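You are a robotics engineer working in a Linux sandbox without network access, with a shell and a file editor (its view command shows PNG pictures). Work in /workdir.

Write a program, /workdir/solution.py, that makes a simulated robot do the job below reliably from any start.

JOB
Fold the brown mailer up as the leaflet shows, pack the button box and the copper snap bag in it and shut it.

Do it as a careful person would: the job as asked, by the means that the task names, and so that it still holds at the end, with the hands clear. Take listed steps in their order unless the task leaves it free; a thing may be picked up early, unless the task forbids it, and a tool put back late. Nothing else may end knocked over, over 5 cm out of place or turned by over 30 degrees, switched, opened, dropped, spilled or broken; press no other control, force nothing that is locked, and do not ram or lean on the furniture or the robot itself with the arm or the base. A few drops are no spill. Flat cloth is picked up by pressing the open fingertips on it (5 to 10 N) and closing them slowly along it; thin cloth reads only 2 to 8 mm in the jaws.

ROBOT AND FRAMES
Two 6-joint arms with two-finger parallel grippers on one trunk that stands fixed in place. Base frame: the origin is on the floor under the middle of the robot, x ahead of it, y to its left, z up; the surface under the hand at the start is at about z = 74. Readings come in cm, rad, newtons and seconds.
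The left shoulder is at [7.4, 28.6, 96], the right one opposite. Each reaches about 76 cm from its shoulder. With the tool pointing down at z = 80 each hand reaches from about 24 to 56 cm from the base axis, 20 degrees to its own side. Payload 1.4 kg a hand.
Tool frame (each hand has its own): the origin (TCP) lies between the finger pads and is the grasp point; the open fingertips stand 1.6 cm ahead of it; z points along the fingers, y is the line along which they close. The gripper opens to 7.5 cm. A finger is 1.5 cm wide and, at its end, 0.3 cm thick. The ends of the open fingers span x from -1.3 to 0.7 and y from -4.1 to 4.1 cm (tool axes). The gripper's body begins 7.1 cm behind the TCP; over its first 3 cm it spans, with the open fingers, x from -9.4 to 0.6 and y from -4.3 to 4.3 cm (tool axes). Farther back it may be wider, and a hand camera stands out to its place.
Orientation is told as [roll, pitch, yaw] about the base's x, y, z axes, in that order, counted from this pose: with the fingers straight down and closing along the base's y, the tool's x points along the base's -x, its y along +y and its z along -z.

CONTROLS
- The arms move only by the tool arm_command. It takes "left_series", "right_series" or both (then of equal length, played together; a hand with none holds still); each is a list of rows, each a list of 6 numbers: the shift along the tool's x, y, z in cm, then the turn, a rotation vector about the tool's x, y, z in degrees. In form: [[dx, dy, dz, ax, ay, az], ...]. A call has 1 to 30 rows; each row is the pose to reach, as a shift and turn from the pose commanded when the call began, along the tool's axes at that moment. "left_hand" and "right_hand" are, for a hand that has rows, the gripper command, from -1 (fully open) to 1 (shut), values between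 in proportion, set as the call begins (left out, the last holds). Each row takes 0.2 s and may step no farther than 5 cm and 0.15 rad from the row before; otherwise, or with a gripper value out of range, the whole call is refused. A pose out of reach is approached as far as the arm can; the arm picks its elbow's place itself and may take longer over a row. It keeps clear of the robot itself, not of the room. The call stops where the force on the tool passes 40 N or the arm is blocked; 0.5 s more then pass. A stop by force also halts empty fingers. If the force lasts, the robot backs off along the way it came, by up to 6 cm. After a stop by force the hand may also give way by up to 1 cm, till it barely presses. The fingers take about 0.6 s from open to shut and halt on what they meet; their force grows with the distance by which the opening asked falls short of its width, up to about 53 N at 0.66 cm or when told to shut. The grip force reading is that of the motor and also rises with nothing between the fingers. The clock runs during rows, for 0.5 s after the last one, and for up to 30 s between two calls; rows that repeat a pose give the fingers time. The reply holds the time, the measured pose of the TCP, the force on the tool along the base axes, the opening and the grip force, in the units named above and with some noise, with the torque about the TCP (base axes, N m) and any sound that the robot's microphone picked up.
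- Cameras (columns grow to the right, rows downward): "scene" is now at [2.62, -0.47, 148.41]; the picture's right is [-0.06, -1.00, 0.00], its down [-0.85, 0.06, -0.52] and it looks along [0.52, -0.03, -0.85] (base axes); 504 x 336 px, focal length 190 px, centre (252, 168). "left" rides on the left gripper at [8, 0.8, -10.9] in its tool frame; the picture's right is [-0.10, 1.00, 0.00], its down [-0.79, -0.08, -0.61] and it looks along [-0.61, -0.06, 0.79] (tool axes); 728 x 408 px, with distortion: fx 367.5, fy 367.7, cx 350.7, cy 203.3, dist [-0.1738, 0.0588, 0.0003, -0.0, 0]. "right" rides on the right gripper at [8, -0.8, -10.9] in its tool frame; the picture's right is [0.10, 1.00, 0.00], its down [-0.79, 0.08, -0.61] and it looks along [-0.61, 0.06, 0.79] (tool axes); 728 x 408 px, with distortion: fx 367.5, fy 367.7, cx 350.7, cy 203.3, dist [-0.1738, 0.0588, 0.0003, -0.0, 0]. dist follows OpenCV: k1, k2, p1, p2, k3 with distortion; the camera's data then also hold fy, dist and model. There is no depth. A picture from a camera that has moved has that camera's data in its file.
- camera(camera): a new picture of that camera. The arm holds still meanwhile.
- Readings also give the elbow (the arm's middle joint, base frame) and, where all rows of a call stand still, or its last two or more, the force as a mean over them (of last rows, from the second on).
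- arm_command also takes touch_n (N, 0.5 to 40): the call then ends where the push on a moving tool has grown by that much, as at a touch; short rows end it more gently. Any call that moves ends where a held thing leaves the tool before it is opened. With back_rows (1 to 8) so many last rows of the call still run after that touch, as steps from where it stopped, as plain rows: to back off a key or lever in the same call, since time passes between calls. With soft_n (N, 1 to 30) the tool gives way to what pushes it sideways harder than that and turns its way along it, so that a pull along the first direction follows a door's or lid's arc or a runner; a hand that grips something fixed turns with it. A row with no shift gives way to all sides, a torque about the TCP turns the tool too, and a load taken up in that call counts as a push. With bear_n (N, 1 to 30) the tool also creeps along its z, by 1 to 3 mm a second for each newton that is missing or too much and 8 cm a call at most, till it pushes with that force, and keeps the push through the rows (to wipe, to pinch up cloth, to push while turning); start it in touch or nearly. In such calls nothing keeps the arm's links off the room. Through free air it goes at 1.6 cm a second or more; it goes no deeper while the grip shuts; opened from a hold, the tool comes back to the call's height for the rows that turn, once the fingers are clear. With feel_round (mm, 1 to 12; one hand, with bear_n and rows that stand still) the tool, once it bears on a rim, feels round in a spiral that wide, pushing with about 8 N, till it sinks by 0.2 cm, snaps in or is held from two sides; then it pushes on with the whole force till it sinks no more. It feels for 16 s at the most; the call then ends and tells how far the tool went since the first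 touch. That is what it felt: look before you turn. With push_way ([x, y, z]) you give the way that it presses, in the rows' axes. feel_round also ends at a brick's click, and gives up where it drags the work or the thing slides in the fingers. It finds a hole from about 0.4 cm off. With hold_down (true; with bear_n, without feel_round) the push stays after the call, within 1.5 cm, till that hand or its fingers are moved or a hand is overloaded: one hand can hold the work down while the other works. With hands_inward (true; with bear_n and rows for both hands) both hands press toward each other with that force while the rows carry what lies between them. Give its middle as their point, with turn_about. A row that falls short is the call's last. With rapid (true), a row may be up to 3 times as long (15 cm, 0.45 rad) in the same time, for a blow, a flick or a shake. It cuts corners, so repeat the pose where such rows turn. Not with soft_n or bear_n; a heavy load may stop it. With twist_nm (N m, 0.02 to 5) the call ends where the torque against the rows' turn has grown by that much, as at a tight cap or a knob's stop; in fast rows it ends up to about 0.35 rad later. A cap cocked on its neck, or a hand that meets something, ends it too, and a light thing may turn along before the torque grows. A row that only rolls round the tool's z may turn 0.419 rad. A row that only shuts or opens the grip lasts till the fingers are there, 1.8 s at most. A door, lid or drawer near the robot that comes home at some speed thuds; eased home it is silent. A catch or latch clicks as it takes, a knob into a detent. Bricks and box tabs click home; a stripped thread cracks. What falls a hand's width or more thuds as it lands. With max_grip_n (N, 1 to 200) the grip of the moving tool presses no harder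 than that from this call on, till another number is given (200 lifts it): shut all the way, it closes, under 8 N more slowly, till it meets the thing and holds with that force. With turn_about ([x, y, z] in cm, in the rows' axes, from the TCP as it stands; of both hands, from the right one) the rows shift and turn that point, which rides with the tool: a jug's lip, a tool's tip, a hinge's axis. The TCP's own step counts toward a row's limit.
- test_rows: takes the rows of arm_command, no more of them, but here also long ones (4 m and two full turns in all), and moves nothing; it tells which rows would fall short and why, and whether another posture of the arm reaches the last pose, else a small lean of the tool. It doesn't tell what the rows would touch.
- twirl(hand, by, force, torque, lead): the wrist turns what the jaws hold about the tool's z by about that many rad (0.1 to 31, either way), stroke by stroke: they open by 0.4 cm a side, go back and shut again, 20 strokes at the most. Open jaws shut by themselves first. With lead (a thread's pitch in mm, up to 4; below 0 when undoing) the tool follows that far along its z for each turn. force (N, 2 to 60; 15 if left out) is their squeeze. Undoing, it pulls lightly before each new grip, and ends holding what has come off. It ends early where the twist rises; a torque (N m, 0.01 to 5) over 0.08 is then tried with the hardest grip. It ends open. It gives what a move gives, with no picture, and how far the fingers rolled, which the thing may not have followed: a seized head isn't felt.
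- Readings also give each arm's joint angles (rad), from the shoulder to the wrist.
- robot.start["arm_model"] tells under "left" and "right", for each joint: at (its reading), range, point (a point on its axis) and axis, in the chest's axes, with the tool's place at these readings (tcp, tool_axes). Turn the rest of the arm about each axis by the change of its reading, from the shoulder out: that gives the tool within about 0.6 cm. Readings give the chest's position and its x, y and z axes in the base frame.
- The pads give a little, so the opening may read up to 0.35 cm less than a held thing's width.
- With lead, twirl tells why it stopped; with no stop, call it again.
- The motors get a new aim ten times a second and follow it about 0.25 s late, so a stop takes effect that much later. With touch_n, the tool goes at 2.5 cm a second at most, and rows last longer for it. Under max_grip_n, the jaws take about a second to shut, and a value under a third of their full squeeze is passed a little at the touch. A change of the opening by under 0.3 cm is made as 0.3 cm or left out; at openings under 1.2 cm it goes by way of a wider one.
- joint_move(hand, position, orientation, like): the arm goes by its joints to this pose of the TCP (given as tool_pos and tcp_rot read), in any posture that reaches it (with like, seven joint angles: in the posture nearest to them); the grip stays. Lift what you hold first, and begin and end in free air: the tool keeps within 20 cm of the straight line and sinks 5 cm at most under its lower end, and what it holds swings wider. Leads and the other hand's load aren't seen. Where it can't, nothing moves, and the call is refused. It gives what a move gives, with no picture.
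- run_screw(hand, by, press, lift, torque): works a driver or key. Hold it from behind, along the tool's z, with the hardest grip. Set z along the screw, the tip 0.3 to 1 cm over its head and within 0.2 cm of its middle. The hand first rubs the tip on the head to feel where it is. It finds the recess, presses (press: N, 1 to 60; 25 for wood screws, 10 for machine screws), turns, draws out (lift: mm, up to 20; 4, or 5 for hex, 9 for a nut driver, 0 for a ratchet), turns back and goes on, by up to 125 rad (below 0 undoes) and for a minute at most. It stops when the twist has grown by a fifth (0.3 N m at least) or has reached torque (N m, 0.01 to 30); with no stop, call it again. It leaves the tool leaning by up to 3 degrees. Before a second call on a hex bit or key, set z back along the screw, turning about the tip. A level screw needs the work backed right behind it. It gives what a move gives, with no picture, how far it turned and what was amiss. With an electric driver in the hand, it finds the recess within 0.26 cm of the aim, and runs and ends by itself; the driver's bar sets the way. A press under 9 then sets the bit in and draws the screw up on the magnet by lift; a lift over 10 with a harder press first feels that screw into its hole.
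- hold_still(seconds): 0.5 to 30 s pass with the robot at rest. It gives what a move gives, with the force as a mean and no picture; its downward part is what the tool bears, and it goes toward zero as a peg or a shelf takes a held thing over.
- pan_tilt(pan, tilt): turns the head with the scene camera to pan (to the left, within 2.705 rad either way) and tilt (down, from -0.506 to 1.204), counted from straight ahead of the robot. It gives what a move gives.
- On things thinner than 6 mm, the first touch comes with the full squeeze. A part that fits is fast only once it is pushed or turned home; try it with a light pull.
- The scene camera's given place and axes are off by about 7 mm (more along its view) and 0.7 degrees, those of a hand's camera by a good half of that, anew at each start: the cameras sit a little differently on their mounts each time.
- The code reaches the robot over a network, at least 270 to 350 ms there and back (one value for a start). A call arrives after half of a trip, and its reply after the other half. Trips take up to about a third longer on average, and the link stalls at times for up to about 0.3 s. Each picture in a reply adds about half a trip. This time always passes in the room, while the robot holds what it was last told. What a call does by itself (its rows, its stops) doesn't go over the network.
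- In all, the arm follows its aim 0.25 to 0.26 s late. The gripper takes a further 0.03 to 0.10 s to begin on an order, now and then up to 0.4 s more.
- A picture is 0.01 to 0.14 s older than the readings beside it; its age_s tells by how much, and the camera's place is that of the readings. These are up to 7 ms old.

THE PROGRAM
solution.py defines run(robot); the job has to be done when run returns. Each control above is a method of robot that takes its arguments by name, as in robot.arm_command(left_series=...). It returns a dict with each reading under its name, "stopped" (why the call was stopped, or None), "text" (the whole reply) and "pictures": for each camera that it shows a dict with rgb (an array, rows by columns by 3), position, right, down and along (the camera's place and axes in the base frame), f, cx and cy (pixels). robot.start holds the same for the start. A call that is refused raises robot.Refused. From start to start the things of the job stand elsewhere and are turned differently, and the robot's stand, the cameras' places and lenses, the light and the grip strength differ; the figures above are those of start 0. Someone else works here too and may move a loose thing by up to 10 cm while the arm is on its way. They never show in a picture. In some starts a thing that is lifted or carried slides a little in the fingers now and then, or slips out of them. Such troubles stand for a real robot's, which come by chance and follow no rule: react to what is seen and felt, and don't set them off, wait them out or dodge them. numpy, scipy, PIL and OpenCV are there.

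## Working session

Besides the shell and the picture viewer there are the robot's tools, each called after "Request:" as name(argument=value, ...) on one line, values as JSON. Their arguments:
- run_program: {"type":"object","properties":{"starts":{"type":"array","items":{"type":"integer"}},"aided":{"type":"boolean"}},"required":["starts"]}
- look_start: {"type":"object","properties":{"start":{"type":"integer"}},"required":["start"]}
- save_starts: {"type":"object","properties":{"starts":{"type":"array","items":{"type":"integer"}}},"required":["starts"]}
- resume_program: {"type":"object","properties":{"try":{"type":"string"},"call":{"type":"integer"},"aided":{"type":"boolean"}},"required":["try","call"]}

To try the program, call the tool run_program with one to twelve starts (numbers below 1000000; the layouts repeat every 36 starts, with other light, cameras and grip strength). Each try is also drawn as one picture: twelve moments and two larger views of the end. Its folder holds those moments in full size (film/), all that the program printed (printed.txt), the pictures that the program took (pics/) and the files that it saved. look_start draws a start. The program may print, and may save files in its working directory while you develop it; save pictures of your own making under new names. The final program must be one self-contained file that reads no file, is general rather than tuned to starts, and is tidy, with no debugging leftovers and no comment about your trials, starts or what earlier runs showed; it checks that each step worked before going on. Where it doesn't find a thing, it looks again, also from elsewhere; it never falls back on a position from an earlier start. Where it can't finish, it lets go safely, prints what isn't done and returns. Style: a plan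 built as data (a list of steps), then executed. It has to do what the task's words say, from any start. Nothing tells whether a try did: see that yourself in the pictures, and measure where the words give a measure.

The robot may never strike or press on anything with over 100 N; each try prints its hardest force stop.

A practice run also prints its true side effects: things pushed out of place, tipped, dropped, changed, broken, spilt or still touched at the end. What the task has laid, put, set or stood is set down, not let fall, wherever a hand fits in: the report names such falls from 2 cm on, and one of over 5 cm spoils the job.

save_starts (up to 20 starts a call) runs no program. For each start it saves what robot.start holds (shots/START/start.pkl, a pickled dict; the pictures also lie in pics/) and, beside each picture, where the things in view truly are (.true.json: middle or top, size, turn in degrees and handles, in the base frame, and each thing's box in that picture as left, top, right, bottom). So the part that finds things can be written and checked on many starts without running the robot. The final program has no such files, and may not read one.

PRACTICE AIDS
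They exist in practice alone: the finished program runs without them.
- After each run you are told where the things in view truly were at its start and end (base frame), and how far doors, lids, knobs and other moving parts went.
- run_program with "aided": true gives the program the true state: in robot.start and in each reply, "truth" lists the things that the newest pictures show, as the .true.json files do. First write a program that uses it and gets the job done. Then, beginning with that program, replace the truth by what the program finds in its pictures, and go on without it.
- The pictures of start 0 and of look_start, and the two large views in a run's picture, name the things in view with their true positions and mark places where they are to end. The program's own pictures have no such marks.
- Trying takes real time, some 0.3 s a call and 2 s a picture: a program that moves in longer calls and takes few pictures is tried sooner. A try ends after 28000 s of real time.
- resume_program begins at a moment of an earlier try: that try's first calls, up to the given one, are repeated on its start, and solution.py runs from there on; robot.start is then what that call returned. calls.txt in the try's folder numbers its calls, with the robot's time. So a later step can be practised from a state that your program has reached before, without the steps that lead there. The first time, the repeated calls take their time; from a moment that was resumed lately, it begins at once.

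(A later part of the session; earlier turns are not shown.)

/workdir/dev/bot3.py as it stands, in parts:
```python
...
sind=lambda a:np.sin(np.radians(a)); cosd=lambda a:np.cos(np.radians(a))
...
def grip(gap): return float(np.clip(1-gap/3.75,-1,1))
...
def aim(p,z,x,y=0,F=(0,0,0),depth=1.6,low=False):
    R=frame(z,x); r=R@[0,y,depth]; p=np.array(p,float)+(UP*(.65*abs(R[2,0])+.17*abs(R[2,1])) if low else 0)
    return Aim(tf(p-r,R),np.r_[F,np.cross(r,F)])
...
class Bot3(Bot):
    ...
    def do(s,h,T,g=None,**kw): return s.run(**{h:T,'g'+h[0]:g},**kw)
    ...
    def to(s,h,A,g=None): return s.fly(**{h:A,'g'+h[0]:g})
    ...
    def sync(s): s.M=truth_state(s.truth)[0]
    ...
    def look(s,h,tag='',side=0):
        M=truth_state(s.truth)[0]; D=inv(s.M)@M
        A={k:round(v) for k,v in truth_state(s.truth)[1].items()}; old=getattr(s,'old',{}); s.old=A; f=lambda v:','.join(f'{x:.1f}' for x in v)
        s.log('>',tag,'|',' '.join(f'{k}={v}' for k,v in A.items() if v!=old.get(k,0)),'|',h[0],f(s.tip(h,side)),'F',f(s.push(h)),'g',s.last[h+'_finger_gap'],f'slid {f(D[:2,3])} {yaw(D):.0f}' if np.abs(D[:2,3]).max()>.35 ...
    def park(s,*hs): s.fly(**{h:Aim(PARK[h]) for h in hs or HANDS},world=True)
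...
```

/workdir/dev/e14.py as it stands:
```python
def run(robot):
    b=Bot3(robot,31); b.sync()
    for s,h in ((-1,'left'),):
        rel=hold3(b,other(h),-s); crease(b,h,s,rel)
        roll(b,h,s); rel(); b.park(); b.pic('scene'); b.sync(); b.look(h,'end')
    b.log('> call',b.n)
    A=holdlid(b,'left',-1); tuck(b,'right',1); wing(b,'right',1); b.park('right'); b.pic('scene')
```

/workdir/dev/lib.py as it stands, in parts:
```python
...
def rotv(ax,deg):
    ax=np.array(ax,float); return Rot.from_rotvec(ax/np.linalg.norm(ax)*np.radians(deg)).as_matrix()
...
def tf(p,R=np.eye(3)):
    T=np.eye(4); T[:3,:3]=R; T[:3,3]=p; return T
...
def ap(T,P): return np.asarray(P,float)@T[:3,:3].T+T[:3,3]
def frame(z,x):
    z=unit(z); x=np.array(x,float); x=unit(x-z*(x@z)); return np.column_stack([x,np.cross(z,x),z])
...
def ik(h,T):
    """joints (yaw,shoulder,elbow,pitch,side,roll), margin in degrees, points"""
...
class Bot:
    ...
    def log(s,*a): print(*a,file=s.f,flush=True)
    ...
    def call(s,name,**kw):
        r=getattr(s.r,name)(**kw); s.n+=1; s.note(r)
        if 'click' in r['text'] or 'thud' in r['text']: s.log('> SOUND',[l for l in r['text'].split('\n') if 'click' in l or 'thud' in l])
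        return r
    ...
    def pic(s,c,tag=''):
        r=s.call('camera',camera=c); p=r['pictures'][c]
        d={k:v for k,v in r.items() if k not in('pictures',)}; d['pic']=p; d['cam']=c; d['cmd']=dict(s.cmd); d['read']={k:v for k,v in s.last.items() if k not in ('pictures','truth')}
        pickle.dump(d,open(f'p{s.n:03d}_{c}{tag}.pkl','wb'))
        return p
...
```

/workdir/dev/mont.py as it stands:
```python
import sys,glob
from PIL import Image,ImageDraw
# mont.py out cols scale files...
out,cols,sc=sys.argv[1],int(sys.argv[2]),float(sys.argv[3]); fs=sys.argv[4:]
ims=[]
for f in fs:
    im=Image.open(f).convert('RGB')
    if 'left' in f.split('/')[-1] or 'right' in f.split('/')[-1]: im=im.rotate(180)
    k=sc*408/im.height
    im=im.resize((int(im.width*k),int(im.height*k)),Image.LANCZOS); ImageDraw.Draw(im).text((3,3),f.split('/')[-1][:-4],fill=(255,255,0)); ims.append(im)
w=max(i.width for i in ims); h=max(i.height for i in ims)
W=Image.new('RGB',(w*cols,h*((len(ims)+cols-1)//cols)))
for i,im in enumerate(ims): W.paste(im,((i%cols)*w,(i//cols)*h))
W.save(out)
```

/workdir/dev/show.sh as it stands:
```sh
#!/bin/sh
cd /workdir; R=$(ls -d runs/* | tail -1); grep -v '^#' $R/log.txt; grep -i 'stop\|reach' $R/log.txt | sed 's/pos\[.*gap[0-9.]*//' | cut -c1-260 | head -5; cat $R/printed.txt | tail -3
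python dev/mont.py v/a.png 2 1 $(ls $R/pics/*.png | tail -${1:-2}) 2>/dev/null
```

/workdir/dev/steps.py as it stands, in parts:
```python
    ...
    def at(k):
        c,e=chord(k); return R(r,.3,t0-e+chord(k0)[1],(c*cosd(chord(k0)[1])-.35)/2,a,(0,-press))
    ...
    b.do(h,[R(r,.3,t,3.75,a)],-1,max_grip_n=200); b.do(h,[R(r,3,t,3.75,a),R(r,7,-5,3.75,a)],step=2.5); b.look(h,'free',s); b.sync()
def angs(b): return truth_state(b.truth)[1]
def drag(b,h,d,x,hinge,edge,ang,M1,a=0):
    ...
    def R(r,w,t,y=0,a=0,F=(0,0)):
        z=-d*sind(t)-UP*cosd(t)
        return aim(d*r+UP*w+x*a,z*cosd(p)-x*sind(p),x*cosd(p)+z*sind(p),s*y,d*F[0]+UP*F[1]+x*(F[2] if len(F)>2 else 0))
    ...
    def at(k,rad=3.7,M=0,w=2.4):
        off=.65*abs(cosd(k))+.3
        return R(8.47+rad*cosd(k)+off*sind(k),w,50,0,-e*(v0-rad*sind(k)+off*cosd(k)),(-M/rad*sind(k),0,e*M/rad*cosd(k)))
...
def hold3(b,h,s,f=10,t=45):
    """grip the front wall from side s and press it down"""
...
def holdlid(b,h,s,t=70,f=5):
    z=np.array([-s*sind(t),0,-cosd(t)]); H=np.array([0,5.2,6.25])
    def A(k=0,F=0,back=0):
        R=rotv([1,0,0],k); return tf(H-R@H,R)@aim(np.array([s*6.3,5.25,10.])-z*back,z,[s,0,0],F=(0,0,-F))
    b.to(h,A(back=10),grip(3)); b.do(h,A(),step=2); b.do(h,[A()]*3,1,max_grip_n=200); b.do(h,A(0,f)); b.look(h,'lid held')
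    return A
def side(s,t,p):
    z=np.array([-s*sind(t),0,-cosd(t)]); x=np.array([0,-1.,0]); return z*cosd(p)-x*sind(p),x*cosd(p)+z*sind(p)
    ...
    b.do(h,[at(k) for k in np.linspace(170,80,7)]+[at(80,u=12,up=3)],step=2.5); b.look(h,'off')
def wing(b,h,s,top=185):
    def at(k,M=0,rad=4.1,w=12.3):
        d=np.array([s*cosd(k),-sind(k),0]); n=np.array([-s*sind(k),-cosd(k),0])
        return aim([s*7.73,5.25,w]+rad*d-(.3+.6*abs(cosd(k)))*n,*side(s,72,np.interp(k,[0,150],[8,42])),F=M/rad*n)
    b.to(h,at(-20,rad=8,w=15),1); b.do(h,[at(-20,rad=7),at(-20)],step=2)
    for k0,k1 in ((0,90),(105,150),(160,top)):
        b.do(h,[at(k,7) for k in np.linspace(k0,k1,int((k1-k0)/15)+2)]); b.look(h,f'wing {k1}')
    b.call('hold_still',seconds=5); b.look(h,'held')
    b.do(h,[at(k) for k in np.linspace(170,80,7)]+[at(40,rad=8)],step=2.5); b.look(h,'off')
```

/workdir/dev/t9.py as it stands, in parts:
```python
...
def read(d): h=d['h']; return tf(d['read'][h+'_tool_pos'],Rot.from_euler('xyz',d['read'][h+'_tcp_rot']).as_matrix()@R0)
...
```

```bash
cd /workdir/dev; cat model.py arm.py shape.py cam.py
```

```text
CARD=0.3
def arc(cu,cv,r,a0,a1,n=4):
    return [(cu+r*np.cos(a),cv+r*np.sin(a)) for a in np.radians(np.linspace(a0,a1,n+1))]
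def make_panels():
    P={'base':(None,(0,0),(0,1),[(-8.83,-5.17),(8.83,-5.17),(8.83,5.17),(-8.83,5.17)])}
    P['front']=('base',(0,-5.17),(0,-1),[(-8.5,-5.17),(-8.5,-11.21),*arc(0,-11.21,1.12,180,0),(8.5,-11.21),(8.5,-5.17)])
    P['back']=('base',(0,5.17),(0,1),[(-8.5,5.17),(8.5,5.17),(8.5,11.3),(-8.5,11.3)])
    P['lid']=('back',(0,11.27),(0,1),[(-7.73,11.27),(7.73,11.27),(7.73,21.2),(-7.73,21.2)])
    P['tuck']=('lid',(0,21.2),(0,1),[(7.29,21.2),*arc(5.09,24.55,2.2,0,90),*arc(-5.09,24.55,2.2,90,180),(-7.29,21.2)])
    for n,s in (('R',1),('L',-1)):
        def add(name,parent,u,pts):
            pts=[(s*a,b) for a,b in pts]
            P[name+n]=(parent+n if parent+n in P else parent,(s*u,0),(s,0),pts[::s])
        add('outer','base',8.83,[(8.83,-5.33),(14.93,-5.33),(14.93,5.33),(8.83,5.33)])
        add('top','outer',14.93,[(14.93,-5.33),(15.6,-5.33),(15.6,5.33),(14.93,5.33)])
        add('inner','top',15.6,[(15.6,-4.94),(21.59,-4.65),(21.59,4.65),(15.6,4.94)])
        add('bear','back',8.47,[(8.47,5.6),(12.9,5.6),(13.25,5.95),(13.25,9.6),(10.7,11.02),(8.47,11.19)])
        add('fear','front',8.47,[(8.47,-11.09),(10.7,-10.94),(13.23,-9.5),(13.23,-5.92),(12.9,-5.57),(8.47,-5.57)])
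        add('wing','lid',7.73,[(7.73,11.6),(8.7,11.8),(9.6,12.15),(10.5,12.8),(11.3,13.6),(12.2,14.77),(12.95,16.0),(12.95,18.97),(7.73,20.83)])
    return P
PANELS=make_panels()
def frames(ang):
    F={}
    for n,(par,pt,out,_) in PANELS.items():
        if par is None: F[n]=tf([0,0,CARD/2]); continue
        R=rotv([out[1],-out[0],0],ang.get(n,0)); p=np.array([*pt,0.]); F[n]=F[par]@tf(p-R@p,R)
    return F
TN={'front':'front wall','back':'back wall','lid':'lid','tuck':'tuck flap'}
for n,s in (('R','right '),('L','left ')):
    for k,v in dict(outer='outer wall',top='wall top',inner='inner wall',bear='back ear',fear='front ear',wing='lid wing').items(): TN[k+n]=s+v
def truth_state(tr):
    t=tr['brown mailer']; M=tf([*t['centre'][:2],74.],rotv([0,0,1],t['yaw']))
    return M,{k:tr['brown mailer '+v]['now'] for k,v in TN.items() if 'brown mailer '+v in tr}
SAG=np.array([0,.04,.03,.7,.65,0]); PLAY=np.array([.17,.04,0,.02,.07,.05]); BAND=np.array([.29,.82,.55,.45,.38,.47])
def twist(x): return tf(x[:3],Rot.from_rotvec(x[3:6],degrees=True).as_matrix())
def chain(h,q):
    e=np.array([np.cos(q[0]),np.sin(q[0]),0]); s=np.array([-e[1],e[0],0]); up=np.array([0,0,1.])
    d=lambda a:np.sin(a)*e+np.cos(a)*up
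    b=np.array([6,30. if h=='left' else -30.,96]); sh=b+2*e; el=sh+26.4*d(q[1]); j4=el+25.224*d(q[1]+q[2]-.2402)
    n=d(q[1]+q[2]+q[3]); w=j4+7.4*n; z=n*np.cos(q[4])+s*np.sin(q[4])
    return np.array([b,sh,el,j4,w,w]),np.array([up,s,s,s,np.cross(n,s),z])
def grav(h,q):
    pt,ax=chain(h,q); T=fk(h,q)
    ms=[(1,1.2,(pt[1]+pt[2])/2),(2,1.0,(pt[2]+pt[3])/2),(3,.4,(pt[3]+pt[4])/2),(4,.4,pt[4]),(5,.8,ap(T,[-3,0,-10]))]
    return np.array([sum(np.cross(c-pt[j],[0,0,-9.81*m])@ax[j] for k,m,c in ms if k>=j)/100 for j in range(6)])
def true_pose(h,q,way,x):
    return tf([35,0,74])@twist(x[6:12])@tf([-35,0,-74])@fk(h,q+np.radians(x[:6]+SAG*grav(h,q)-PLAY*way))
def rod(a,c,r,n=4):
    a,c=np.array(a,float),np.array(c,float); z=unit(c-a); R=frame(z,np.eye(3)[np.abs(z).argmin()]); k=np.linspace(0,2*np.pi,12,endpoint=False)
    ring=r*(np.outer(np.cos(k),R[:,0])+np.outer(np.sin(k),R[:,1]))
    return np.vstack([a+(c-a)*t+ring for t in np.linspace(0,1,n)])
def shape(h,T,gap):
    q=ik(h,T)[0]; pt,ax=chain(h,q); sy=.8 if h=='left' else -.8; f=[]
    for s in (1,-1):
        for d in np.linspace(0,8.1,12):
            for x in np.linspace(.7,-.65-.87*d,2+int(d)):
                f+=[(x,s*gap/2,1.6-d),(x,s*(gap/2+np.interp(d,[0,4.5,7.5],[.3,1.2,2.5])),1.6-d)]
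    body=[(x,y,z) for x in np.linspace(-9.4,.6,6) for y in np.linspace(-4.3,4.3,5) for z in (-7.1,-9.3)]
    return {'finger':ap(T,f),'body':ap(T,body),'motor':ap(T,rod([-4.4,0,-10],[-4.4,0,-19.5],3)),
     'camera':ap(T,np.vstack([rod([-1,sy,-12.6],[7,sy,-12.4],.7),rod([8,sy,-11],[9.4,sy,-12.9],1.8,2)])),
     'wrist':rod(pt[4]+4*ax[4],pt[4]+9.5*ax[4],3),
     'j4':rod(pt[3]-3.5*ax[3],pt[3]+3.5*ax[3],3.2,3),'fore':rod(pt[3],pt[2],3,8)}
def poly_dist(poly,q):
    a=np.array(poly)[None]; c=np.roll(a,-1,1); x,y=q[:,:1],q[:,1:2]
    ins=(((a[...,1]>y)!=(c[...,1]>y))&(x<a[...,0]+(y-a[...,1])*(c[...,0]-a[...,0])/(c[...,1]-a[...,1]+1e-12))).sum(1)%2==1
    d=c-a; w=q[:,None,:2]-a; t=np.clip((w*d).sum(-1)/((d*d).sum(-1)+1e-12),0,1); e=np.linalg.norm(w-t[...,None]*d,axis=-1).min(1)
    return np.where(ins,0,e),ins
def clear(h,T,gap,M,ang,lim=1.5,skip=()):
    """parts that come nearer than lim to a panel (negative: through it)"""
    F=frames(ang); out={}
    for n,P in shape(h,T,gap).items():
        for k,Fk in F.items():
            if k in skip or (n,k) in skip: continue
            q=ap(inv(M@Fk),P); e,ins=poly_dist(PANELS[k][3],q); d=np.hypot(e,q[:,2]).min()-.15
            if ins.any() and q[ins,2].min()<0<q[ins,2].max(): d=-min(-q[ins,2].min(),q[ins,2].max())
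            if d<lim: out[n+'/'+k]=round(float(d),1)
        if P[:,2].min()<74+lim and n!='finger': out[n+'/table']=round(float(P[:,2].min()-74),1)
    return out
def camT(p): return tf(p['position'],np.column_stack([p['right'],p['down'],p['along']]))
def camK(p): return np.array([[p['f'],0,p['cx']],[0,p.get('fy',p['f']),p['cy']],[0,0,1.]]),np.array(p.get('dist',np.zeros(5)),float)
def proj(p,P,T=None):
    T=camT(p) if T is None else T
    Q=ap(inv(T),np.atleast_2d(P)); K,D=camK(p); x=Q[:,:2]/Q[:,2:]; r2=(x*x).sum(1,keepdims=True)
    x=x*(1+D[0]*r2+D[1]*r2*r2); return x*[K[0,0],K[1,1]]+K[:2,2]
def rays(p,uv):
    K,D=camK(p); x=cv2.undistortPointsIter(np.array(uv,float).reshape(-1,1,2),K,D,None,None,(3,30,1e-9)).reshape(-1,2); return np.c_[x,np.ones(len(x))]
def ortho(p,T,o,ex,ey,xr,yr,s):
    X,Y=np.meshgrid(np.arange(*xr,1/s),np.arange(*yr,1/s)); P=np.array(o)+X.reshape(-1,1)*ex+Y.reshape(-1,1)*ey
    uv=proj(p,P,T).astype(np.float32).reshape(*X.shape,2)
    return cv2.remap(p['rgb'],uv[...,0],uv[...,1],cv2.INTER_CUBIC)
```

Request:
resume_program(try="065_start31", call=150, aided=true)

```text
start 31: the program crashed; ended at 412 s after 2 calls; force stops 0; side effects: none; picture: runs/066_start31/film.png
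truly, at the start (base frame, cm): brown mailer middle [46.1, 10.5, 74.1], turned 17.0 degrees; button box middle [44.4, -37.6, 74.9], turned -140.0 degrees; brown mailer inside top [46.0, 10.9, 74.3], turned 17.0 degrees; copper snap bag middle [41.7, 44.8, 74.9], turned 41.0 degrees; knurled mast rod middle [31.5, -51.0, 81.0], turned -90.0 degrees; plain mast rod middle [31.5, -56.5, 81.0], turned -90.0 degrees; teal thread cone middle [41.5, -49.2, 79.6], turned 120.0 degrees; peg block middle [31.5, -56.0, 75.2], turned -90.0 degrees; brown mailer left lid wing middle [31.8, 23.1, 74.1], turned to 0.0 degrees (shut 90.0, open 0.0); orange thread cone middle [41.5, -58.5, 79.6], turned -20.0 degrees; brown mailer left back ear middle [33.5, 15.0, 74.1], turned to 0.0 degrees (shut 90.0, open 0.0); black thumb nut middle [31.5, -61.5, 76.1], turned -90.0 degrees; brown mailer lid middle [41.3, 26.0, 74.1], turned to -0.0 degrees (shut 90.0, open 0.0); brown mailer tuck flap middle [39.1, 33.3, 74.1], turned to -0.0 degrees (shut 90.0, open 0.0); purple thread cone middle [51.0, -49.2, 79.6], turned 50.0 degrees; brown mailer back wall middle [43.7, 18.3, 74.1], turned to -0.0 degrees (shut 90.0, open 0.0)
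truly, at the end (base frame, cm): brown mailer middle [43.6, 0.2, 74.1], turned -89.0 degrees; button box middle [44.4, -37.6, 74.9], turned -140.0 degrees; brown mailer inside top [44.0, 0.2, 74.3], turned -89.0 degrees; copper snap bag middle [41.7, 44.8, 74.9], turned 41.0 degrees; knurled mast rod middle [31.5, -51.0, 81.0], turned -90.0 degrees; plain mast rod middle [31.5, -56.5, 81.0], turned -90.0 degrees; teal thread cone middle [41.5, -49.2, 79.6], turned 120.0 degrees; peg block middle [31.5, -56.0, 75.2], turned -90.0 degrees; orange thread cone middle [41.5, -58.5, 79.6], turned -20.0 degrees; black thumb nut middle [31.5, -61.5, 76.1], turned -90.0 degrees; purple thread cone middle [51.0, -49.2, 79.6], turned 50.0 degrees; brown mailer left inner wall middle [43.2, 18.8, 74.3], turned to 0.1 degrees (shut 90.0, open 0.0); yellow thread cone middle [51.0, -58.5, 79.6], turned -90.0 degrees; brown mailer left wall top middle [43.3, 15.5, 74.2], turned to 0.4 degrees (shut 90.0, open 0.0); brown mailer left lid wing middle [48.8, 10.2, 85.2], turned to 1.3 degrees (shut 90.0, open 0.0); brown mailer right wall top middle [43.8, -8.3, 80.3], turned to 77.7 degrees (shut 90.0, open 0.0)
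truly, parts that move: brown mailer left lid wing turns from 90 (shut) to 0 (open) degrees: 0 at the start, 0 to 1.4 on the way, 1.3 at the end; brown mailer left back ear turns from 90 (shut) to 0 (open) degrees: 0 at the start, 0 to 78.4 on the way, 78.4 at the end; brown mailer lid turns from 90 (shut) to 0 (open) degrees: -0 at the start, -0.4 to -0 on the way, -0.4 at the end; brown mailer tuck flap turns from 90 (shut) to 0 (open) degrees: -0 at the start, -0 to 21.1 on the way, 21.1 at the end; brown mailer back wall turns from 90 (shut) to 0 (open) degrees: -0 at the start, -0 to 88.3 on the way, 88.3 at the end; brown mailer left front ear turns from 90 (shut) to 0 (open) degrees: 84.5 at the start, 84.4 to 84.5 on the way, 84.4 at the end; brown mailer right wall top turns from 90 (shut) to 0 (open) degrees: -0.1 at the start, -0.1 to 91.5 on the way, 77.7 at the end; brown mailer right inner wall turns from 90 (shut) to 0 (open) degrees: -0 at the start, -0 to 119.5 on the way, 101.5 at the end
Traceback (most recent call last):
  File "solution.py", line 426, in run
    rel=hold3(b,other(h),-s); crease(b,h,s,rel)
  File "solution.py", line 360, in hold3
    z=np.array([-s*sind(t),0,-cosd(t)]); k=angs(b)['front']
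                                           ~~~~~~~^^^^^^^^^
KeyError: 'front'
```

```bash
sh /workdir/dev/show.sh 2
```

```text
    z=np.array([-s*sind(t),0,-cosd(t)]); k=angs(b)['front']
                                           ~~~~~~~^^^^^^^^^
KeyError: 'front'
```

```bash
cd /workdir/dev; sed -i "s/^def angs(b): return truth_state(b.truth)\[1\]/def angs(b): return {'front':89,'back':87,**truth_state(b.truth)[1]}/" steps.py; sh mk.sh lib.py model.py arm.py shape.py bot3.py steps.py e14.py
```

```text
(no output)
```

Request:
resume_program(try="065_start31", call=150, aided=true)

```text
start 31: the program ran to its end; ended at 541 s after 48 calls; force stops 0; side effects: order box lid is still touched; order box left dust is still touched; picture: runs/067_start31/film.png
truly, at the start (base frame, cm): brown mailer middle [46.1, 10.5, 74.1], turned 17.0 degrees; button box middle [44.4, -37.6, 74.9], turned -140.0 degrees; brown mailer inside top [46.0, 10.9, 74.3], turned 17.0 degrees; copper snap bag middle [41.7, 44.8, 74.9], turned 41.0 degrees; knurled mast rod middle [31.5, -51.0, 81.0], turned -90.0 degrees; plain mast rod middle [31.5, -56.5, 81.0], turned -90.0 degrees; teal thread cone middle [41.5, -49.2, 79.6], turned 120.0 degrees; peg block middle [31.5, -56.0, 75.2], turned -90.0 degrees; brown mailer left lid wing middle [31.8, 23.1, 74.1], turned to 0.0 degrees (shut 90.0, open 0.0); orange thread cone middle [41.5, -58.5, 79.6], turned -20.0 degrees; brown mailer left back ear middle [33.5, 15.0, 74.1], turned to 0.0 degrees (shut 90.0, open 0.0); black thumb nut middle [31.5, -61.5, 76.1], turned -90.0 degrees; brown mailer lid middle [41.3, 26.0, 74.1], turned to -0.0 degrees (shut 90.0, open 0.0); brown mailer tuck flap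 middle [39.1, 33.3, 74.1], turned to -0.0 degrees (shut 90.0, open 0.0); purple thread cone middle [51.0, -49.2, 79.6], turned 50.0 degrees; brown mailer back wall middle [43.7, 18.3, 74.1], turned to -0.0 degrees (shut 90.0, open 0.0)
truly, at the end (base frame, cm): brown mailer middle [43.5, 0.5, 74.3], turned -88.0 degrees; button box middle [44.4, -37.6, 74.9], turned -140.0 degrees; brown mailer inside top [43.9, 0.5, 74.5], turned -88.0 degrees; copper snap bag middle [41.7, 44.8, 74.9], turned 41.0 degrees; brown mailer left lid wing middle [48.6, 10.6, 85.2], turned to -1.0 degrees (shut 90.0, open 0.0); brown mailer left wall top middle [43.5, 9.1, 80.4], turned to 93.4 degrees (shut 90.0, open 0.0); brown mailer lid middle [48.9, 0.7, 85.2], turned to 1.5 degrees (shut 90.0, open 0.0); brown mailer left back ear middle [46.2, 9.1, 77.1], turned to 89.4 degrees (shut 90.0, open 0.0); brown mailer left inner wall middle [43.4, 8.7, 77.4], turned to 85.9 degrees (shut 90.0, open 0.0); brown mailer left outer wall middle [43.3, 9.4, 77.4], turned to 89.6 degrees (shut 90.0, open 0.0); brown mailer tuck flap middle [46.6, 0.6, 91.5], turned to 61.6 degrees (shut 90.0, open 0.0); brown mailer back wall middle [48.8, 0.7, 77.2], turned to 90.0 degrees (shut 90.0, open 0.0); brown mailer left front ear middle [40.5, 8.9, 77.3], turned to 89.4 degrees (shut 90.0, open 0.0); brown mailer front wall middle [38.5, 0.4, 77.5], turned to 90.5 degrees (shut 90.0, open 0.0); brown mailer right lid wing middle [47.0, -6.6, 85.3], turned to 102.0 degrees (shut 90.0, open 0.0); brown mailer right wall top middle [44.0, -8.0, 80.5], turned to 77.7 degrees (shut 90.0, open 0.0)
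truly, parts that move: brown mailer left lid wing turns from 90 (shut) to 0 (open) degrees: 0 at the start, -2.2 to 1.7 on the way, -1 at the end; brown mailer left back ear turns from 90 (shut) to 0 (open) degrees: 0 at the start, 0 to 90.1 on the way, 89.4 at the end; brown mailer lid turns from 90 (shut) to 0 (open) degrees: -0 at the start, -1.5 to 5.7 on the way, 1.5 at the end; brown mailer tuck flap turns from 90 (shut) to 0 (open) degrees: -0 at the start, -0 to 115 on the way, 61.6 at the end; brown mailer back wall turns from 90 (shut) to 0 (open) degrees: -0 at the start, -0 to 90.1 on the way, 90 at the end; brown mailer left inner wall turns from 90 (shut) to 0 (open) degrees: 0.1 at the start, 0 to 111 on the way, 85.9 at the end; brown mailer left wall top turns from 90 (shut) to 0 (open) degrees: 0.4 at the start, 0.4 to 99.4 on the way, 93.4 at the end; brown mailer right wall top turns from 90 (shut) to 0 (open) degrees: 77.7 at the start, 77.7 to 77.7 on the way, 77.7 at the end
```

```bash
sh /workdir/dev/show.sh 2
```

```text
> hold | front=90 back=88 tuck=21 outerR=90 topR=78 innerR=102 wingR=1 bearL=78 fearL=84 wingL=1 | r 4.0,-5.2,4.2 F 0.6,-0.3,-9.5 g 0.26  
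> tilt 5 |  | r 4.7,-5.4,4.5 F -0.1,0.0,0.9 g 0.26  
> tilt 0 | front=91 outerL=6 topL=3 innerL=3 | r 4.4,-5.4,4.2 F -0.9,0.3,-11.0 g 0.26 slid 0.4,-0.3 -0 
> level | outerL=90 topL=83 innerL=11 bearL=90 fearL=90 | l -5.6,-1.4,6.4 F 1.0,1.3,-2.8 g 0.0 slid 0.4,-0.3 -0 
> held | topL=84 innerL=10 | l -5.6,-1.4,6.4 F 1.0,1.2,-2.6 g 0.0 slid 0.4,-0.3 -0 
> free | outerL=49 topL=47 innerL=2 bearL=85 fearL=87 | l -14.0,-1.2,7.6 F 0.0,0.0,-0.0 g 0.0 slid 0.4,-0.3 -0 
LIMIT  left [99.   63.28 31.65 -1.47 26.35 50.65]
> upright | outerL=90 topL=70 innerL=5 bearL=90 fearL=90 | l -4.2,-0.6,7.7 F 2.2,1.3,-2.8 g 5.02 slid 0.4,-0.3 -0 
> 38 down | topL=99 innerL=25 | l -4.0,-0.3,4.0 F -0.3,-0.1,-0.3 g 4.99 slid 0.4,-0.3 -0 {'hands': 1.9}
> 54 down | innerL=39 | l -5.2,-0.2,3.8 F -0.4,0.9,-1.9 g 3.81 slid 0.4,-0.3 -0 {'hands': 1.8}
> 70 down | innerL=54 | l -6.3,-0.1,3.7 F -0.4,0.9,-2.3 g 2.84 slid 0.4,-0.3 -0 {'hands': 1.9}
> shut | topL=88 innerL=75 | l -6.8,-0.1,3.9 F -0.3,0.2,-0.3 g 2.11 slid 0.4,-0.3 -0 
> rock 0 | topL=69 innerL=111 | l -7.7,-0.2,4.2 F 0.4,0.4,-1.5 g 0.88 slid 0.4,-0.3 -0 
> SOUND ['heard: click']
> rock -20 | topL=95 innerL=86 | l -7.5,-0.1,3.9 F -0.6,-0.4,1.8 g 1.47 slid 0.4,-0.3 -0 {'hands': 1.1}
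> open | back=89 topL=94 bearL=89 | l -7.2,-0.8,3.0 F 0.2,0.2,-1.1 g 2.97 slid 0.4,-0.3 -0 
> end | lid=-2 topL=93 | l -38.2,-15.3,21.7 F 0.0,0.0,0.0 g 2.97  
> call 28
> lid held | back=90 lid=0 | l -6.2,5.1,10.0 F -0.2,-0.2,-5.1 g 0.22  
> tuck 90 | lid=1 tuck=73 fearL=89 wingL=2 | r 2.9,2.1,17.7 F 0.1,-0.9,-2.9 g 0.0  
> tuck 150 | lid=2 tuck=115 wingL=1 | r 2.4,3.3,15.5 F -1.1,3.1,-3.8 g 0.0  
> tuck 185 | lid=6 tuck=97 wingL=-2 | r 1.6,5.5,16.5 F -1.8,5.6,-5.0 g 0.0 slid 0.0,0.1 2 
> held |  | r 1.8,5.8,16.6 F -1.8,5.0,-4.8 g 0.0 slid 0.0,0.2 2 
> off | lid=0 tuck=62 wingL=0 | r 12.0,1.2,20.5 F 0.2,-0.3,-0.1 g 0.0  
> wing 90 | wingR=89 wingL=2 | r 8.2,1.3,12.4 F -2.0,0.2,-0.0 g 0.0  
> wing 150 | wingR=150 wingL=1 | r 5.0,3.0,12.3 F -1.1,0.6,-0.3 g 0.0  
> wing 185 | lid=3 wingR=172 wingL=-2 | r 4.0,4.9,12.2 F -1.3,2.0,-0.7 g 0.0 slid -0.3,0.3 2 
> held |  | r 4.0,5.0,12.2 F -1.3,2.0,-0.7 g 0.0 slid -0.3,0.3 2 
> off | lid=2 wingR=102 wingL=-1 | r 14.4,0.9,12.0 F 0.0,-0.1,0.2 g 0.0  
```

```bash
cd /workdir/dev; cat >> steps.py <<'EOF'
def wedge(s,u=2.,lean=28):
    """aims for the hand that straddles the crease between lid and tuck"""
    e=lambda a:np.array([0,-sind(a),cosd(a)]); H=np.array([s*u,5.2,6.25])
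    def A(P,phi,y,F=(0,0,0)):
        z=np.array([0,sind(phi),-cosd(phi)]); x=np.array([-s,0,0.]); R=frame(z*cosd(lean)+x*sind(lean),x)
        return aim(P,R[:,2],R[:,0],y*np.sign(R[1,1]),F)
    def front(k,th,phi,gap,rad,M=0,Ml=None):
        C=H+9.93*e(k); F=M/rad*e(k+th+90)
        if Ml is not None: F=F+(Ml/9.93-F@e(k+90))*e(k+90)
        return A(C+rad*e(k+th)+.2*e(k+th-90),phi,-gap/2,F)
    def back(k,phi,gap,rad,F=0,off=.2): return A(H+(9.93-rad)*e(k)+off*e(k-90),phi,gap/2,F*e(k+90))
    return front,back
def tuck2(b,h,s,k=5):
    front,back=wedge(s); ph=lambda th:np.interp(th,[0,110],[22,-6])
    b.to(h,tf([0,1,4.5])@front(k,-15,22,4.2,3.4),grip(4.2)); b.do(h,front(k,-15,22,4.2,3.4),step=2)
    b.do(h,[front(k,th,ph(th),4.2,3.4,12) for th in np.linspace(10,70,5)]); b.look(h,'tuck 70')
    b.do(h,[front(k,th,ph(th),4.2,3.4,12) for th in np.linspace(80,108,3)]); b.look(h,'tuck 108')
    b.do(h,[front(k,108,-6,3.6,3.4,13)]*2,grip(3.6)); b.look(h,'wedge')
def shut(b,h,s):
    front,back=wedge(s); ph=lambda k:np.interp(k,[5,70],[-6,34])
    for k0,k1 in ((12,30),(38,55),(62,70)):
        b.do(h,[front(k,112,ph(k),3.6,3.3,15,12) for k in np.linspace(k0,k1,3)]); b.look(h,f'lid {k1}')
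    b.do(h,[back(72,15,3.6,2.8,2),back(74,5,3.6,2.8,2)]); b.look(h,'rolled')
    b.do(h,[back(k,5,3.6,2.8,3) for k in (80,85)]); b.look(h,'85')
    b.do(h,back(90,5,3.6,2.8,6)); b.look(h,'90')
    b.call('hold_still',seconds=5); b.look(h,'held')
    b.do(h,back(90,5,3.6,2.8,0,6),step=2); b.look(h,'off')
EOF
python - <<'EOF'
import re
s=open('/workdir/dev/steps.py').read()
s=s.replace("def wing(b,h,s,top=185):","def wing(b,h,s,top=168,k0=0):").replace("return aim([s*7.73,5.25,w]+rad*d","return tf(H-Rk@H,Rk)@aim([s*7.73,5.25,w]+rad*d").replace("    def at(k,M=0,rad=4.1,w=12.3):","    H=np.array([0,5.2,6.25]); Rk=rotv([1,0,0],k0)\n    def at(k,M=0,rad=4.1,w=11.8):")
s=s.replace("""    for k0,k1 in ((0,90),(105,150),(160,top)):
        b.do(h,[at(k,7) for k in np.linspace(k0,k1,int((k1-k0)/15)+2)]); b.look(h,f'wing {k1}')""","""    for ka,k1 in ((0,90),(105,top)):
        b.do(h,[at(k,7) for k in np.linspace(ka,k1,int((k1-ka)/15)+2)]); b.look(h,f'wing {k1}')""").replace("[at(k) for k in np.linspace(170,80,7)]+[at(40,rad=8)]","[at(k) for k in np.linspace(top-15,80,6)]+[at(40,rad=8)]")
open('/workdir/dev/steps.py','w').write(s)
EOF
cat > e17.py <<'EOF'
def run(robot):
    b=Bot3(robot,31); b.pic('scene'); b.sync()
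    A=holdlid(b,'left',-1); wing(b,'right',1); tuck2(b,'right',1,0); b.pic('scene'); b.log('> call',b.n)
    b.do('left',A()); b.do('left',[A()]*2,grip(3)); b.do('left',A(back=10),step=2.5); b.look('right','released')
    wing(b,'left',-1); b.park('left'); b.pic('scene'); b.log('> call',b.n)
    shut(b,'right',1); b.park(); b.pic('scene'); b.call('hold_still',seconds=10); b.pic('scene'); b.look('right','end')
EOF
cat > t16.py <<'EOF'
for f in 'lib model arm shape bot3 steps'.split(): exec(open(f'/workdir/dev/{f}.py').read())
M=tf([43.5,0,74],rotv(UP,-90)); front,back=wedge(1)
for n,A in (('pre',tf([0,1,4.5])@front(0,-15,22,4.2,3.4)),('0',front(0,-15,22,4.2,3.4)),('70',front(0,70,4,4.2,3.4)),('108',front(0,108,-6,4.2,3.4)),('l30',front(30,112,9,3.6,3.3)),('l70',front(70,112,34,3.6,3.3)),('b',back(90,5,3.6,2.8))):
    T=M@A.T; q,m,p=ik('right',T); print(n,T[:3,3],m,p[3],ap(T,[8.7,0,-12]))
EOF
python t16.py; sed -n 1,40p /workdir/runs/067_start31/calls.txt | cut -c1-100 | head -3; grep -n "" /workdir/runs/067_start31/calls.txt | sed -n 174,181p | cut -c1-120
```

```text
pre [ 52.19  -2.75 100.01] [127.43  87.57  60.54  43.37  69.14   7.84] [ 47.46 -14.44 111.71] [ 46.69  -0.7  113.62]
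0 [51.19 -2.75 95.51] [126.97  88.51  72.31  54.34  69.37   7.42] [ 46.46 -14.44 107.21] [ 45.69  -0.7  109.12]
70 [47.57 -2.75 93.09] [127.07  83.39  66.04  37.29  63.39   4.9 ] [ 46.69 -14.44 105.67] [ 46.55  -0.7  107.73]
108 [47.64 -2.75 90.51] [128.09  74.15  56.17  27.08  59.79   5.37] [ 48.96 -14.44 103.05] [ 49.18  -0.7  105.1 ]
l30 [43.1  -2.75 88.05] [124.11  91.44  68.95  60.51  66.08   2.43] [ 41.13 -14.44 100.51] [ 40.81  -0.7  102.55]
l70 [39.99 -2.75 82.52] [117.98  93.35  37.23  63.49  78.83   3.13] [ 32.93 -14.44  92.98] [31.78 -0.7  94.69]
b [39.65 -2.75 81.7 ] [122.45  87.08  58.76  72.29  65.03   0.16] [ 38.55 -14.44  94.27] [38.37 -0.7  96.32]
1 2.7 s arm_command
2 3.1 s camera
3 6.9 s arm_command
174:174 468.4 s arm_command
175:175 470.0 s arm_command
176:176 471.9 s arm_command
177:177 477.4 s arm_command
178:178 477.8 s camera
179:179 484.5 s arm_command
180:180 486.8 s arm_command
181:181 488.6 s arm_command
```

```bash
cd /workdir/dev; python - <<'EOF'
s=open('/workdir/dev/steps.py').read()
s=s.replace("x=np.array([-s,0,0.]); R=frame(z*cosd(lean)+x*sind(lean),x)","x=np.array([s,0,0.]); R=frame(z*cosd(lean)-x*sind(lean),x)")
open('/workdir/dev/steps.py','w').write(s)
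EOF
python t16.py; sh mk.sh lib.py model.py arm.py shape.py bot3.py steps.py e17.py
```

```text
pre [ 52.19  -2.75 100.01] [117.69  82.28  43.85  34.42  74.21  56.77] [ 45.92  -6.67 115.54] [ 49.75 -16.07 106.05]
0 [51.19 -2.75 95.51] [117.06  85.5   59.25  46.73  74.55  57.32] [ 44.92  -6.67 111.04] [ 48.75 -16.07 101.55]
70 [47.57 -2.75 93.09] [117.99  77.49  47.26  28.18  65.93  60.54] [ 46.4   -6.67 109.79] [ 47.12 -16.07  99.58]
108 [47.64 -2.75 90.51] [119.73  65.32  31.21  15.31  60.8   59.94] [ 49.39  -6.67 107.16] [ 48.32 -16.07  96.98]
l30 [43.1  -2.75 88.05] [113.92  89.23  78.63  53.1   69.86  63.59] [ 40.48  -6.67 104.59] [ 42.08 -16.07  94.48]
l70 [39.99 -2.75 82.52] [104.54  95.96  45.54  73.61  87.94  62.74] [30.62 -6.67 96.4 ] [ 36.35 -16.07  87.92]
b [39.65 -2.75 81.7 ] [112.07  86.8   70.59  64.58  68.43  66.31] [38.19 -6.67 98.39] [ 39.09 -16.07  88.19]
```

Request:
resume_program(try="067_start31", call=178, aided=true)

```text
start 31: the program ran to its end; ended at 599 s after 42 calls; force stops 0; side effects: none; picture: runs/068_start31/film.png
truly, at the start (base frame, cm): brown mailer middle [46.1, 10.5, 74.1], turned 17.0 degrees; button box middle [44.4, -37.6, 74.9], turned -140.0 degrees; brown mailer inside top [46.0, 10.9, 74.3], turned 17.0 degrees; copper snap bag middle [41.7, 44.8, 74.9], turned 41.0 degrees; knurled mast rod middle [31.5, -51.0, 81.0], turned -90.0 degrees; plain mast rod middle [31.5, -56.5, 81.0], turned -90.0 degrees; teal thread cone middle [41.5, -49.2, 79.6], turned 120.0 degrees; peg block middle [31.5, -56.0, 75.2], turned -90.0 degrees; brown mailer left lid wing middle [31.8, 23.1, 74.1], turned to 0.0 degrees (shut 90.0, open 0.0); orange thread cone middle [41.5, -58.5, 79.6], turned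 -20.0 degrees; brown mailer left back ear middle [33.5, 15.0, 74.1], turned to 0.0 degrees (shut 90.0, open 0.0); black thumb nut middle [31.5, -61.5, 76.1], turned -90.0 degrees; brown mailer lid middle [41.3, 26.0, 74.1], turned to -0.0 degrees (shut 90.0, open 0.0); brown mailer tuck flap middle [39.1, 33.3, 74.1], turned to -0.0 degrees (shut 90.0, open 0.0); purple thread cone middle [51.0, -49.2, 79.6], turned 50.0 degrees; brown mailer back wall middle [43.7, 18.3, 74.1], turned to -0.0 degrees (shut 90.0, open 0.0)
truly, at the end (base frame, cm): brown mailer middle [27.0, -4.9, 74.1], turned -79.0 degrees; button box middle [44.4, -37.6, 74.9], turned -140.0 degrees; brown mailer inside top [27.4, -4.8, 74.3], turned -79.0 degrees; copper snap bag middle [41.7, 44.8, 74.9], turned 41.0 degrees; knurled mast rod middle [31.5, -51.0, 81.0], turned -90.0 degrees; plain mast rod middle [31.5, -56.5, 81.0], turned -90.0 degrees; teal thread cone middle [41.5, -49.2, 79.6], turned 120.0 degrees; brown mailer right lid wing middle [30.9, -11.6, 85.1], turned to 100.2 degrees (shut 90.0, open 0.0); peg block middle [31.5, -56.0, 75.2], turned -90.0 degrees; brown mailer right wall top middle [28.6, -13.3, 80.3], turned to 77.7 degrees (shut 90.0, open 0.0); orange thread cone middle [41.5, -58.5, 79.6], turned -20.0 degrees; brown mailer right outer wall middle [28.7, -13.6, 77.2], turned to 89.7 degrees (shut 90.0, open 0.0); brown mailer right inner wall middle [28.5, -12.9, 77.4], turned to 101.5 degrees (shut 90.0, open 0.0); black thumb nut middle [31.5, -61.5, 76.1], turned -90.0 degrees; purple thread cone middle [51.0, -49.2, 79.6], turned 50.0 degrees; brown mailer tuck flap middle [30.1, -4.3, 92.5], turned to 28.5 degrees (shut 90.0, open 0.0)
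truly, parts that move: brown mailer left lid wing turns from 90 (shut) to 0 (open) degrees: 0 at the start, 0 to 2.4 on the way, 1.3 at the end; brown mailer left back ear turns from 90 (shut) to 0 (open) degrees: 0 at the start, 0 to 90.1 on the way, 89.5 at the end; brown mailer lid turns from 90 (shut) to 0 (open) degrees: -0 at the start, -1.5 to 6.7 on the way, 1.5 at the end; brown mailer tuck flap turns from 90 (shut) to 0 (open) degrees: -0 at the start, -0 to 55.4 on the way, 28.5 at the end; brown mailer back wall turns from 90 (shut) to 0 (open) degrees: -0 at the start, -0 to 91.3 on the way, 91.2 at the end; brown mailer left inner wall turns from 90 (shut) to 0 (open) degrees: 0.1 at the start, 0 to 111 on the way, 86.1 at the end; brown mailer left wall top turns from 90 (shut) to 0 (open) degrees: 0.4 at the start, 0.4 to 99.4 on the way, 93.2 at the end; brown mailer right wall top turns from 90 (shut) to 0 (open) degrees: 77.7 at the start, 77.7 to 77.7 on the way, 77.7 at the end
```

```bash
sh /workdir/dev/show.sh 4
```

```text
> lid held | front=91 back=90 tuck=21 topR=78 wingR=1 outerL=90 topL=93 innerL=86 bearL=89 fearL=90 wingL=1 | l -6.2,5.0,9.8 F -0.1,-0.1,-4.9 g 0.22  
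> wing 90 | outerR=90 innerR=102 wingR=89 wingL=2 | r 8.2,1.5,11.7 F -1.7,-0.2,0.0 g 0.0 slid -0.1,-0.5 -1 
> wing 168 | wingR=172 wingL=0 | r 4.6,4.2,11.6 F -1.9,1.2,-0.5 g 0.0  
> held | wingR=171 | r 4.5,4.1,11.6 F -1.0,0.7,-0.3 g 0.0  
> off | wingR=101 fearL=89 | r 14.4,0.7,11.7 F 0.5,-1.1,-0.1 g 0.0  
> tuck 70 | front=90 tuck=55 wingL=2 | r 1.8,5.0,18.5 F 0.8,-2.4,-2.0 g 4.2 slid -0.1,-0.5 -1 
> tuck 108 | tuck=28 | r 1.8,7.1,16.6 F 0.7,-2.1,-2.1 g 4.2 slid -0.1,-0.5 -1 
> wedge | wingL=1 | r 1.8,6.9,16.6 F 1.2,-2.7,-1.7 g 3.59 slid -0.0,-0.5 -1 
> call 19
> released | back=91 lid=2 bearL=90 fearL=90 | r 2.5,4.8,15.0 F 0.7,-1.1,-0.3 g 3.61 slid -0.1,-1.8 -7 
> wing 90 | wingR=100 bearL=89 fearL=89 wingL=2 | l -7.7,0.8,12.0 F 1.0,0.8,0.4 g 0.0 slid 2.2,-4.6 9 
> wing 168 | lid=1 wingL=1 | l -4.2,4.3,12.0 F 0.4,0.3,-0.2 g 0.0 slid 4.0,-5.0 9 
> held |  | l -4.2,4.3,12.0 F 0.4,0.4,-0.1 g 0.0 slid 4.0,-5.0 9 
> off | lid=2 | l -14.4,0.8,11.9 F -0.6,-1.3,-0.9 g 0.0 slid 4.0,-5.2 11 
> call 30
> lid 30 | lid=7 bearL=90 | r 2.8,-0.0,11.7 F -0.2,0.2,-0.8 g 3.61 slid 4.3,-8.9 7 {'body/tuck': 0.4}
> lid 55 | lid=3 | r 3.0,-1.5,9.1 F -0.3,0.4,-0.6 g 3.61 slid 4.7,-14.0 4 {'body/tuck': -0.1}
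> lid 70 | lid=5 tuck=30 | r 2.7,-1.6,7.6 F -0.2,0.4,-0.3 g 3.61 slid 4.7,-15.9 9 
> rolled | lid=2 tuck=28 | r 2.6,-4.6,7.2 F 0.0,-0.0,0.1 g 3.61 slid 4.8,-16.5 10 
> 85 |  | r 3.0,-4.9,5.6 F -0.8,0.6,-2.1 g 3.61 slid 4.8,-16.5 10 
> 90 |  | r 3.7,-5.7,3.8 F -0.5,0.2,-1.8 g 3.61 slid 4.8,-16.5 10 {'body/wingR': 0.2}
> held |  | r 3.8,-5.8,3.8 F -0.3,0.1,-1.4 g 3.61 slid 4.8,-16.5 10 
> off |  | r 2.0,-3.6,12.1 F 0.1,-0.1,0.1 g 3.61 slid 4.8,-16.5 10 
> end |  | r 37.9,-16.4,21.6 F 0.1,-0.3,0.2 g 3.61 slid 4.8,-16.5 10 
```

```bash
cd /workdir; grep -n '^#' runs/068_start31/log.txt | sed -n 12,20p | cut -c1-200; grep '^#' runs/067_start31/log.txt | sed -n 30,38p | cut -c1-200
```

```text
17:#14 t521.0 fly r pos[ 52.06  -2.28 100.27] err[ 0.05 -0.28 -1.09] rerr[-0.19  1.29 -0.51] F[ 4.   2.1 -0.2] gap4.22 
18:#15 t522.6  r pos[50.99 -1.98 95.63] err[ 0.01 -0.02 -0.66] rerr[-0.44  0.73  0.32] F[6.8 2.5 1.7] gap4.22 
19:#16 t524.9  r pos[48.09 -2.33 93.89] err[1.89 0.78 2.77] rerr[ 3.04 -7.04  0.19] F[-3.1 -0.8  3.1] gap4.2 
21:#17 t526.8  r pos[50.32 -2.25 92.04] err[2.04 0.78 3.07] rerr[ 3.14 -6.93 -0.22] F[-6.1 -2.7  3.6] gap4.2 
23:#18 t528.2  r pos[50.08 -2.24 92.07] err[2.43 0.86 2.82] rerr[ 3.72 -7.45 -0.13] F[7.5 2.2 8.4] gap3.59 
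26:#20 t530.1  l pos[47.87  7.45 84.95] err[-0.78  0.28 -1.22] rerr[0.68 1.94 0.17] F[-6.5  0.2 -3.7] gap0.22 
27:#21 t531.7  l pos[48.09  7.43 85.11] err[-0.56  0.26 -1.06] rerr[0.54 1.68 0.07] F[-2.3  0.2 -1.4] gap3.04 
28:#22 t533.6  l pos[48.06 17.58 87.79] err[-0.09 -0.03 -0.04] rerr[ 0.57 -0.11  0.01] F[-5.6 -2.6 -1.1] gap3.04 
30:#23 t540.9 fly l pos[51.27 16.82 89.42] err[-0.25 -0.14  0.09] rerr[ 0.48 -0.32 -0.2 ] F[-0.4 -0.2  0. ] gap0.0 
#31 t488.6  l pos[48.16  7.45 85.04] err[ 0.29 -0.04  0.9 ] rerr[-0.45 -0.96  0.01] F[0.6 0.2 2.2] gap0.22 
#32 t489.9  l pos[48.07  7.53 84.79] err[ 1.64 -0.97  3.62] rerr[-4.62 -6.21 -1.88] F[-1.3  1.3  8.4] gap0.22 
#33 t494.5 fly r pos[ 49.77 -12.9  100.81] err[-0.22 -0.23 -0.14] rerr[-0.91 -0.25 -0.47] F[-5.9  0.3 -1.1] gap0.0 
#34 t497.0  r pos[49.7  -3.87 95.03] err[ 0.06 -0.11  0.73] rerr[ 0.42 -0.78  0.27] F[-1.6 -2.3  2. ] gap0.0 
#35 t499.8  r pos[44.41 -3.76 92.45] err[1.83 0.4  3.03] rerr[ 2.82 -5.85 -0.13] F[ 2.1 -1.7  3.6] gap0.0 
#36 t502.0  r pos[45.6  -3.32 90.15] err[-0.26  1.2   2.82] rerr[ 3.26 -4.14  2.98] F[-5.4 -2.4  6.8] gap0.0 
#37 t503.7  r pos[47.84 -2.59 91.05] err[-0.77  1.74  3.59] rerr[ 4.47 -4.48  4.87] F[-6.  -0.7  7.7] gap0.0 
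#39 t513.0  r pos[ 44.   -13.1   95.34] err[-0.16  0.15 -0.75] rerr[-0.07  0.99 -0.22] F[ 0.1  0.8 -2.5] gap0.0 
#40 t517.1 fly r pos[ 52.2  -16.26  89.57] err[-0.09  0.22  0.17] rerr[-0.42 -0.2   0.02] F[-5.8  3.9  0.6] gap0.0 
```

View /workdir/runs/068_start31/film.png

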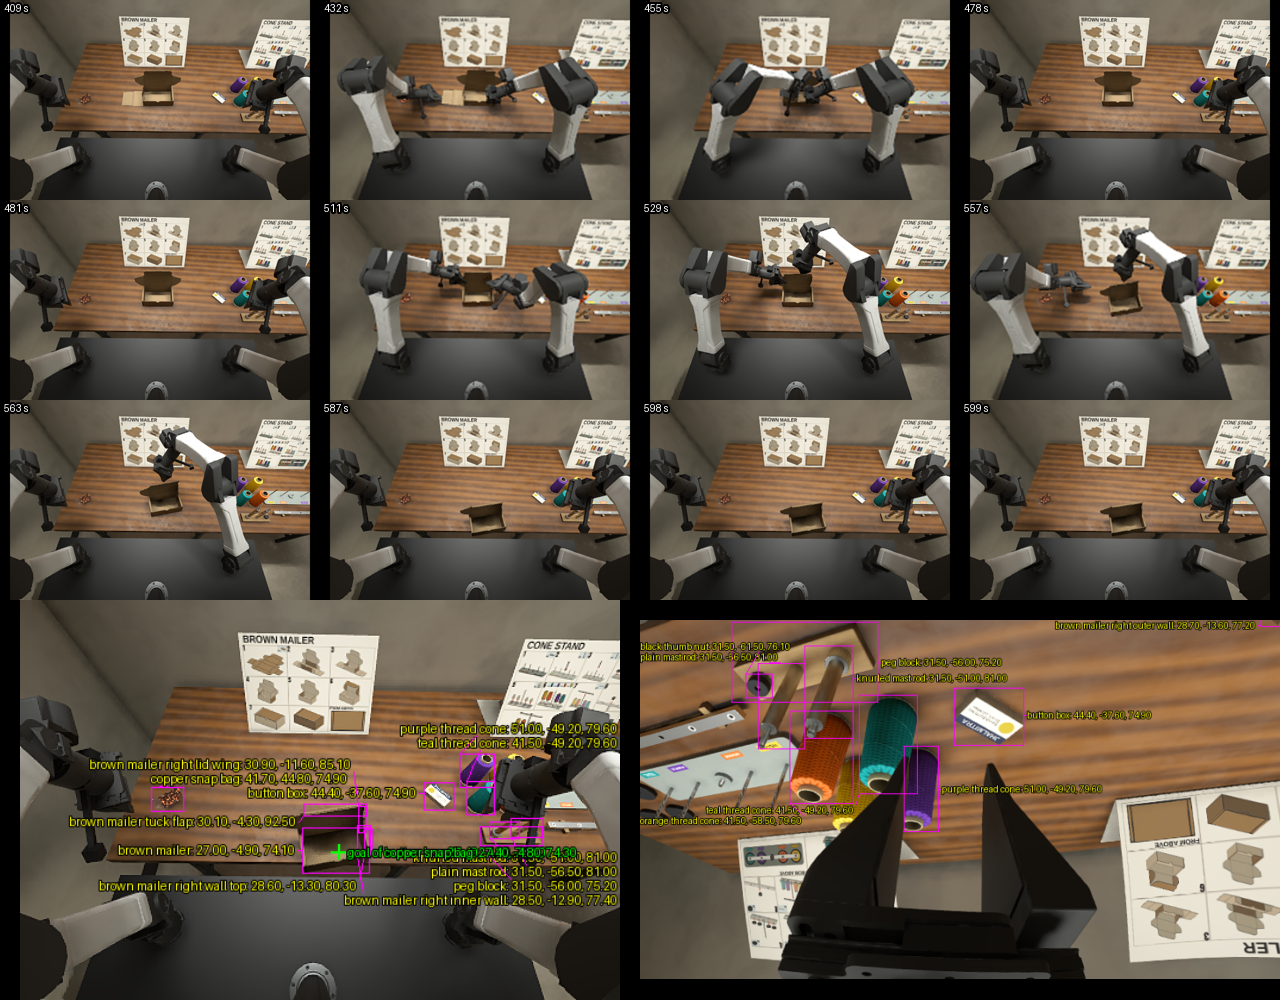

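```bash
cd /workdir/dev; cat >> steps.py <<'EOF'
def tuck(b,h,s,top=175,M=13.5):
    def at(k,M=0,rad=4.3,u=3.,up=0):
        d=np.array([0,-sind(k),cosd(k)]); n=np.array([0,-cosd(k),-sind(k)])
        return aim([s*u,5.25,16.2+up]+rad*d-(.45+.3*abs(cosd(k)))*n,*side(s,62,np.interp(k,[0,130],[8,44])),F=M/rad*n)
    b.to(h,at(-10,u=12,up=6),1); b.do(h,[at(-10,up=4),at(-10)],step=2)
    for k0,k1 in ((10,60),(75,105),(120,140),(155,top)):
        b.do(h,[at(k,M) for k in np.linspace(k0,k1,int((k1-k0)/15)+2)]); b.look(h,f'tuck {k1}')
    b.call('hold_still',seconds=5); b.look(h,'held')
    b.do(h,[at(k) for k in np.linspace(top-10,80,7)]+[at(80,u=12,up=3)],step=2.5); b.look(h,'off')
EOF
cat > e17.py <<'EOF'
def run(robot):
    b=Bot3(robot,31); b.pic('scene'); b.sync()
    A=holdlid(b,'left',-1); tuck(b,'right',1); wing(b,'right',1); b.pic('scene')
    b.do('left',A()); b.do('left',[A()]*2,grip(3)); b.do('left',A(back=10),step=2.5); b.look('right','released'); b.sync()
    rel=hold3(b,'right',1); wing(b,'left',-1); rel(); b.park(); b.pic('scene'); b.look('right','end'); b.log('> call',b.n)
EOF
sh mk.sh lib.py model.py arm.py shape.py bot3.py steps.py e17.py
```

```text
(no output)
```

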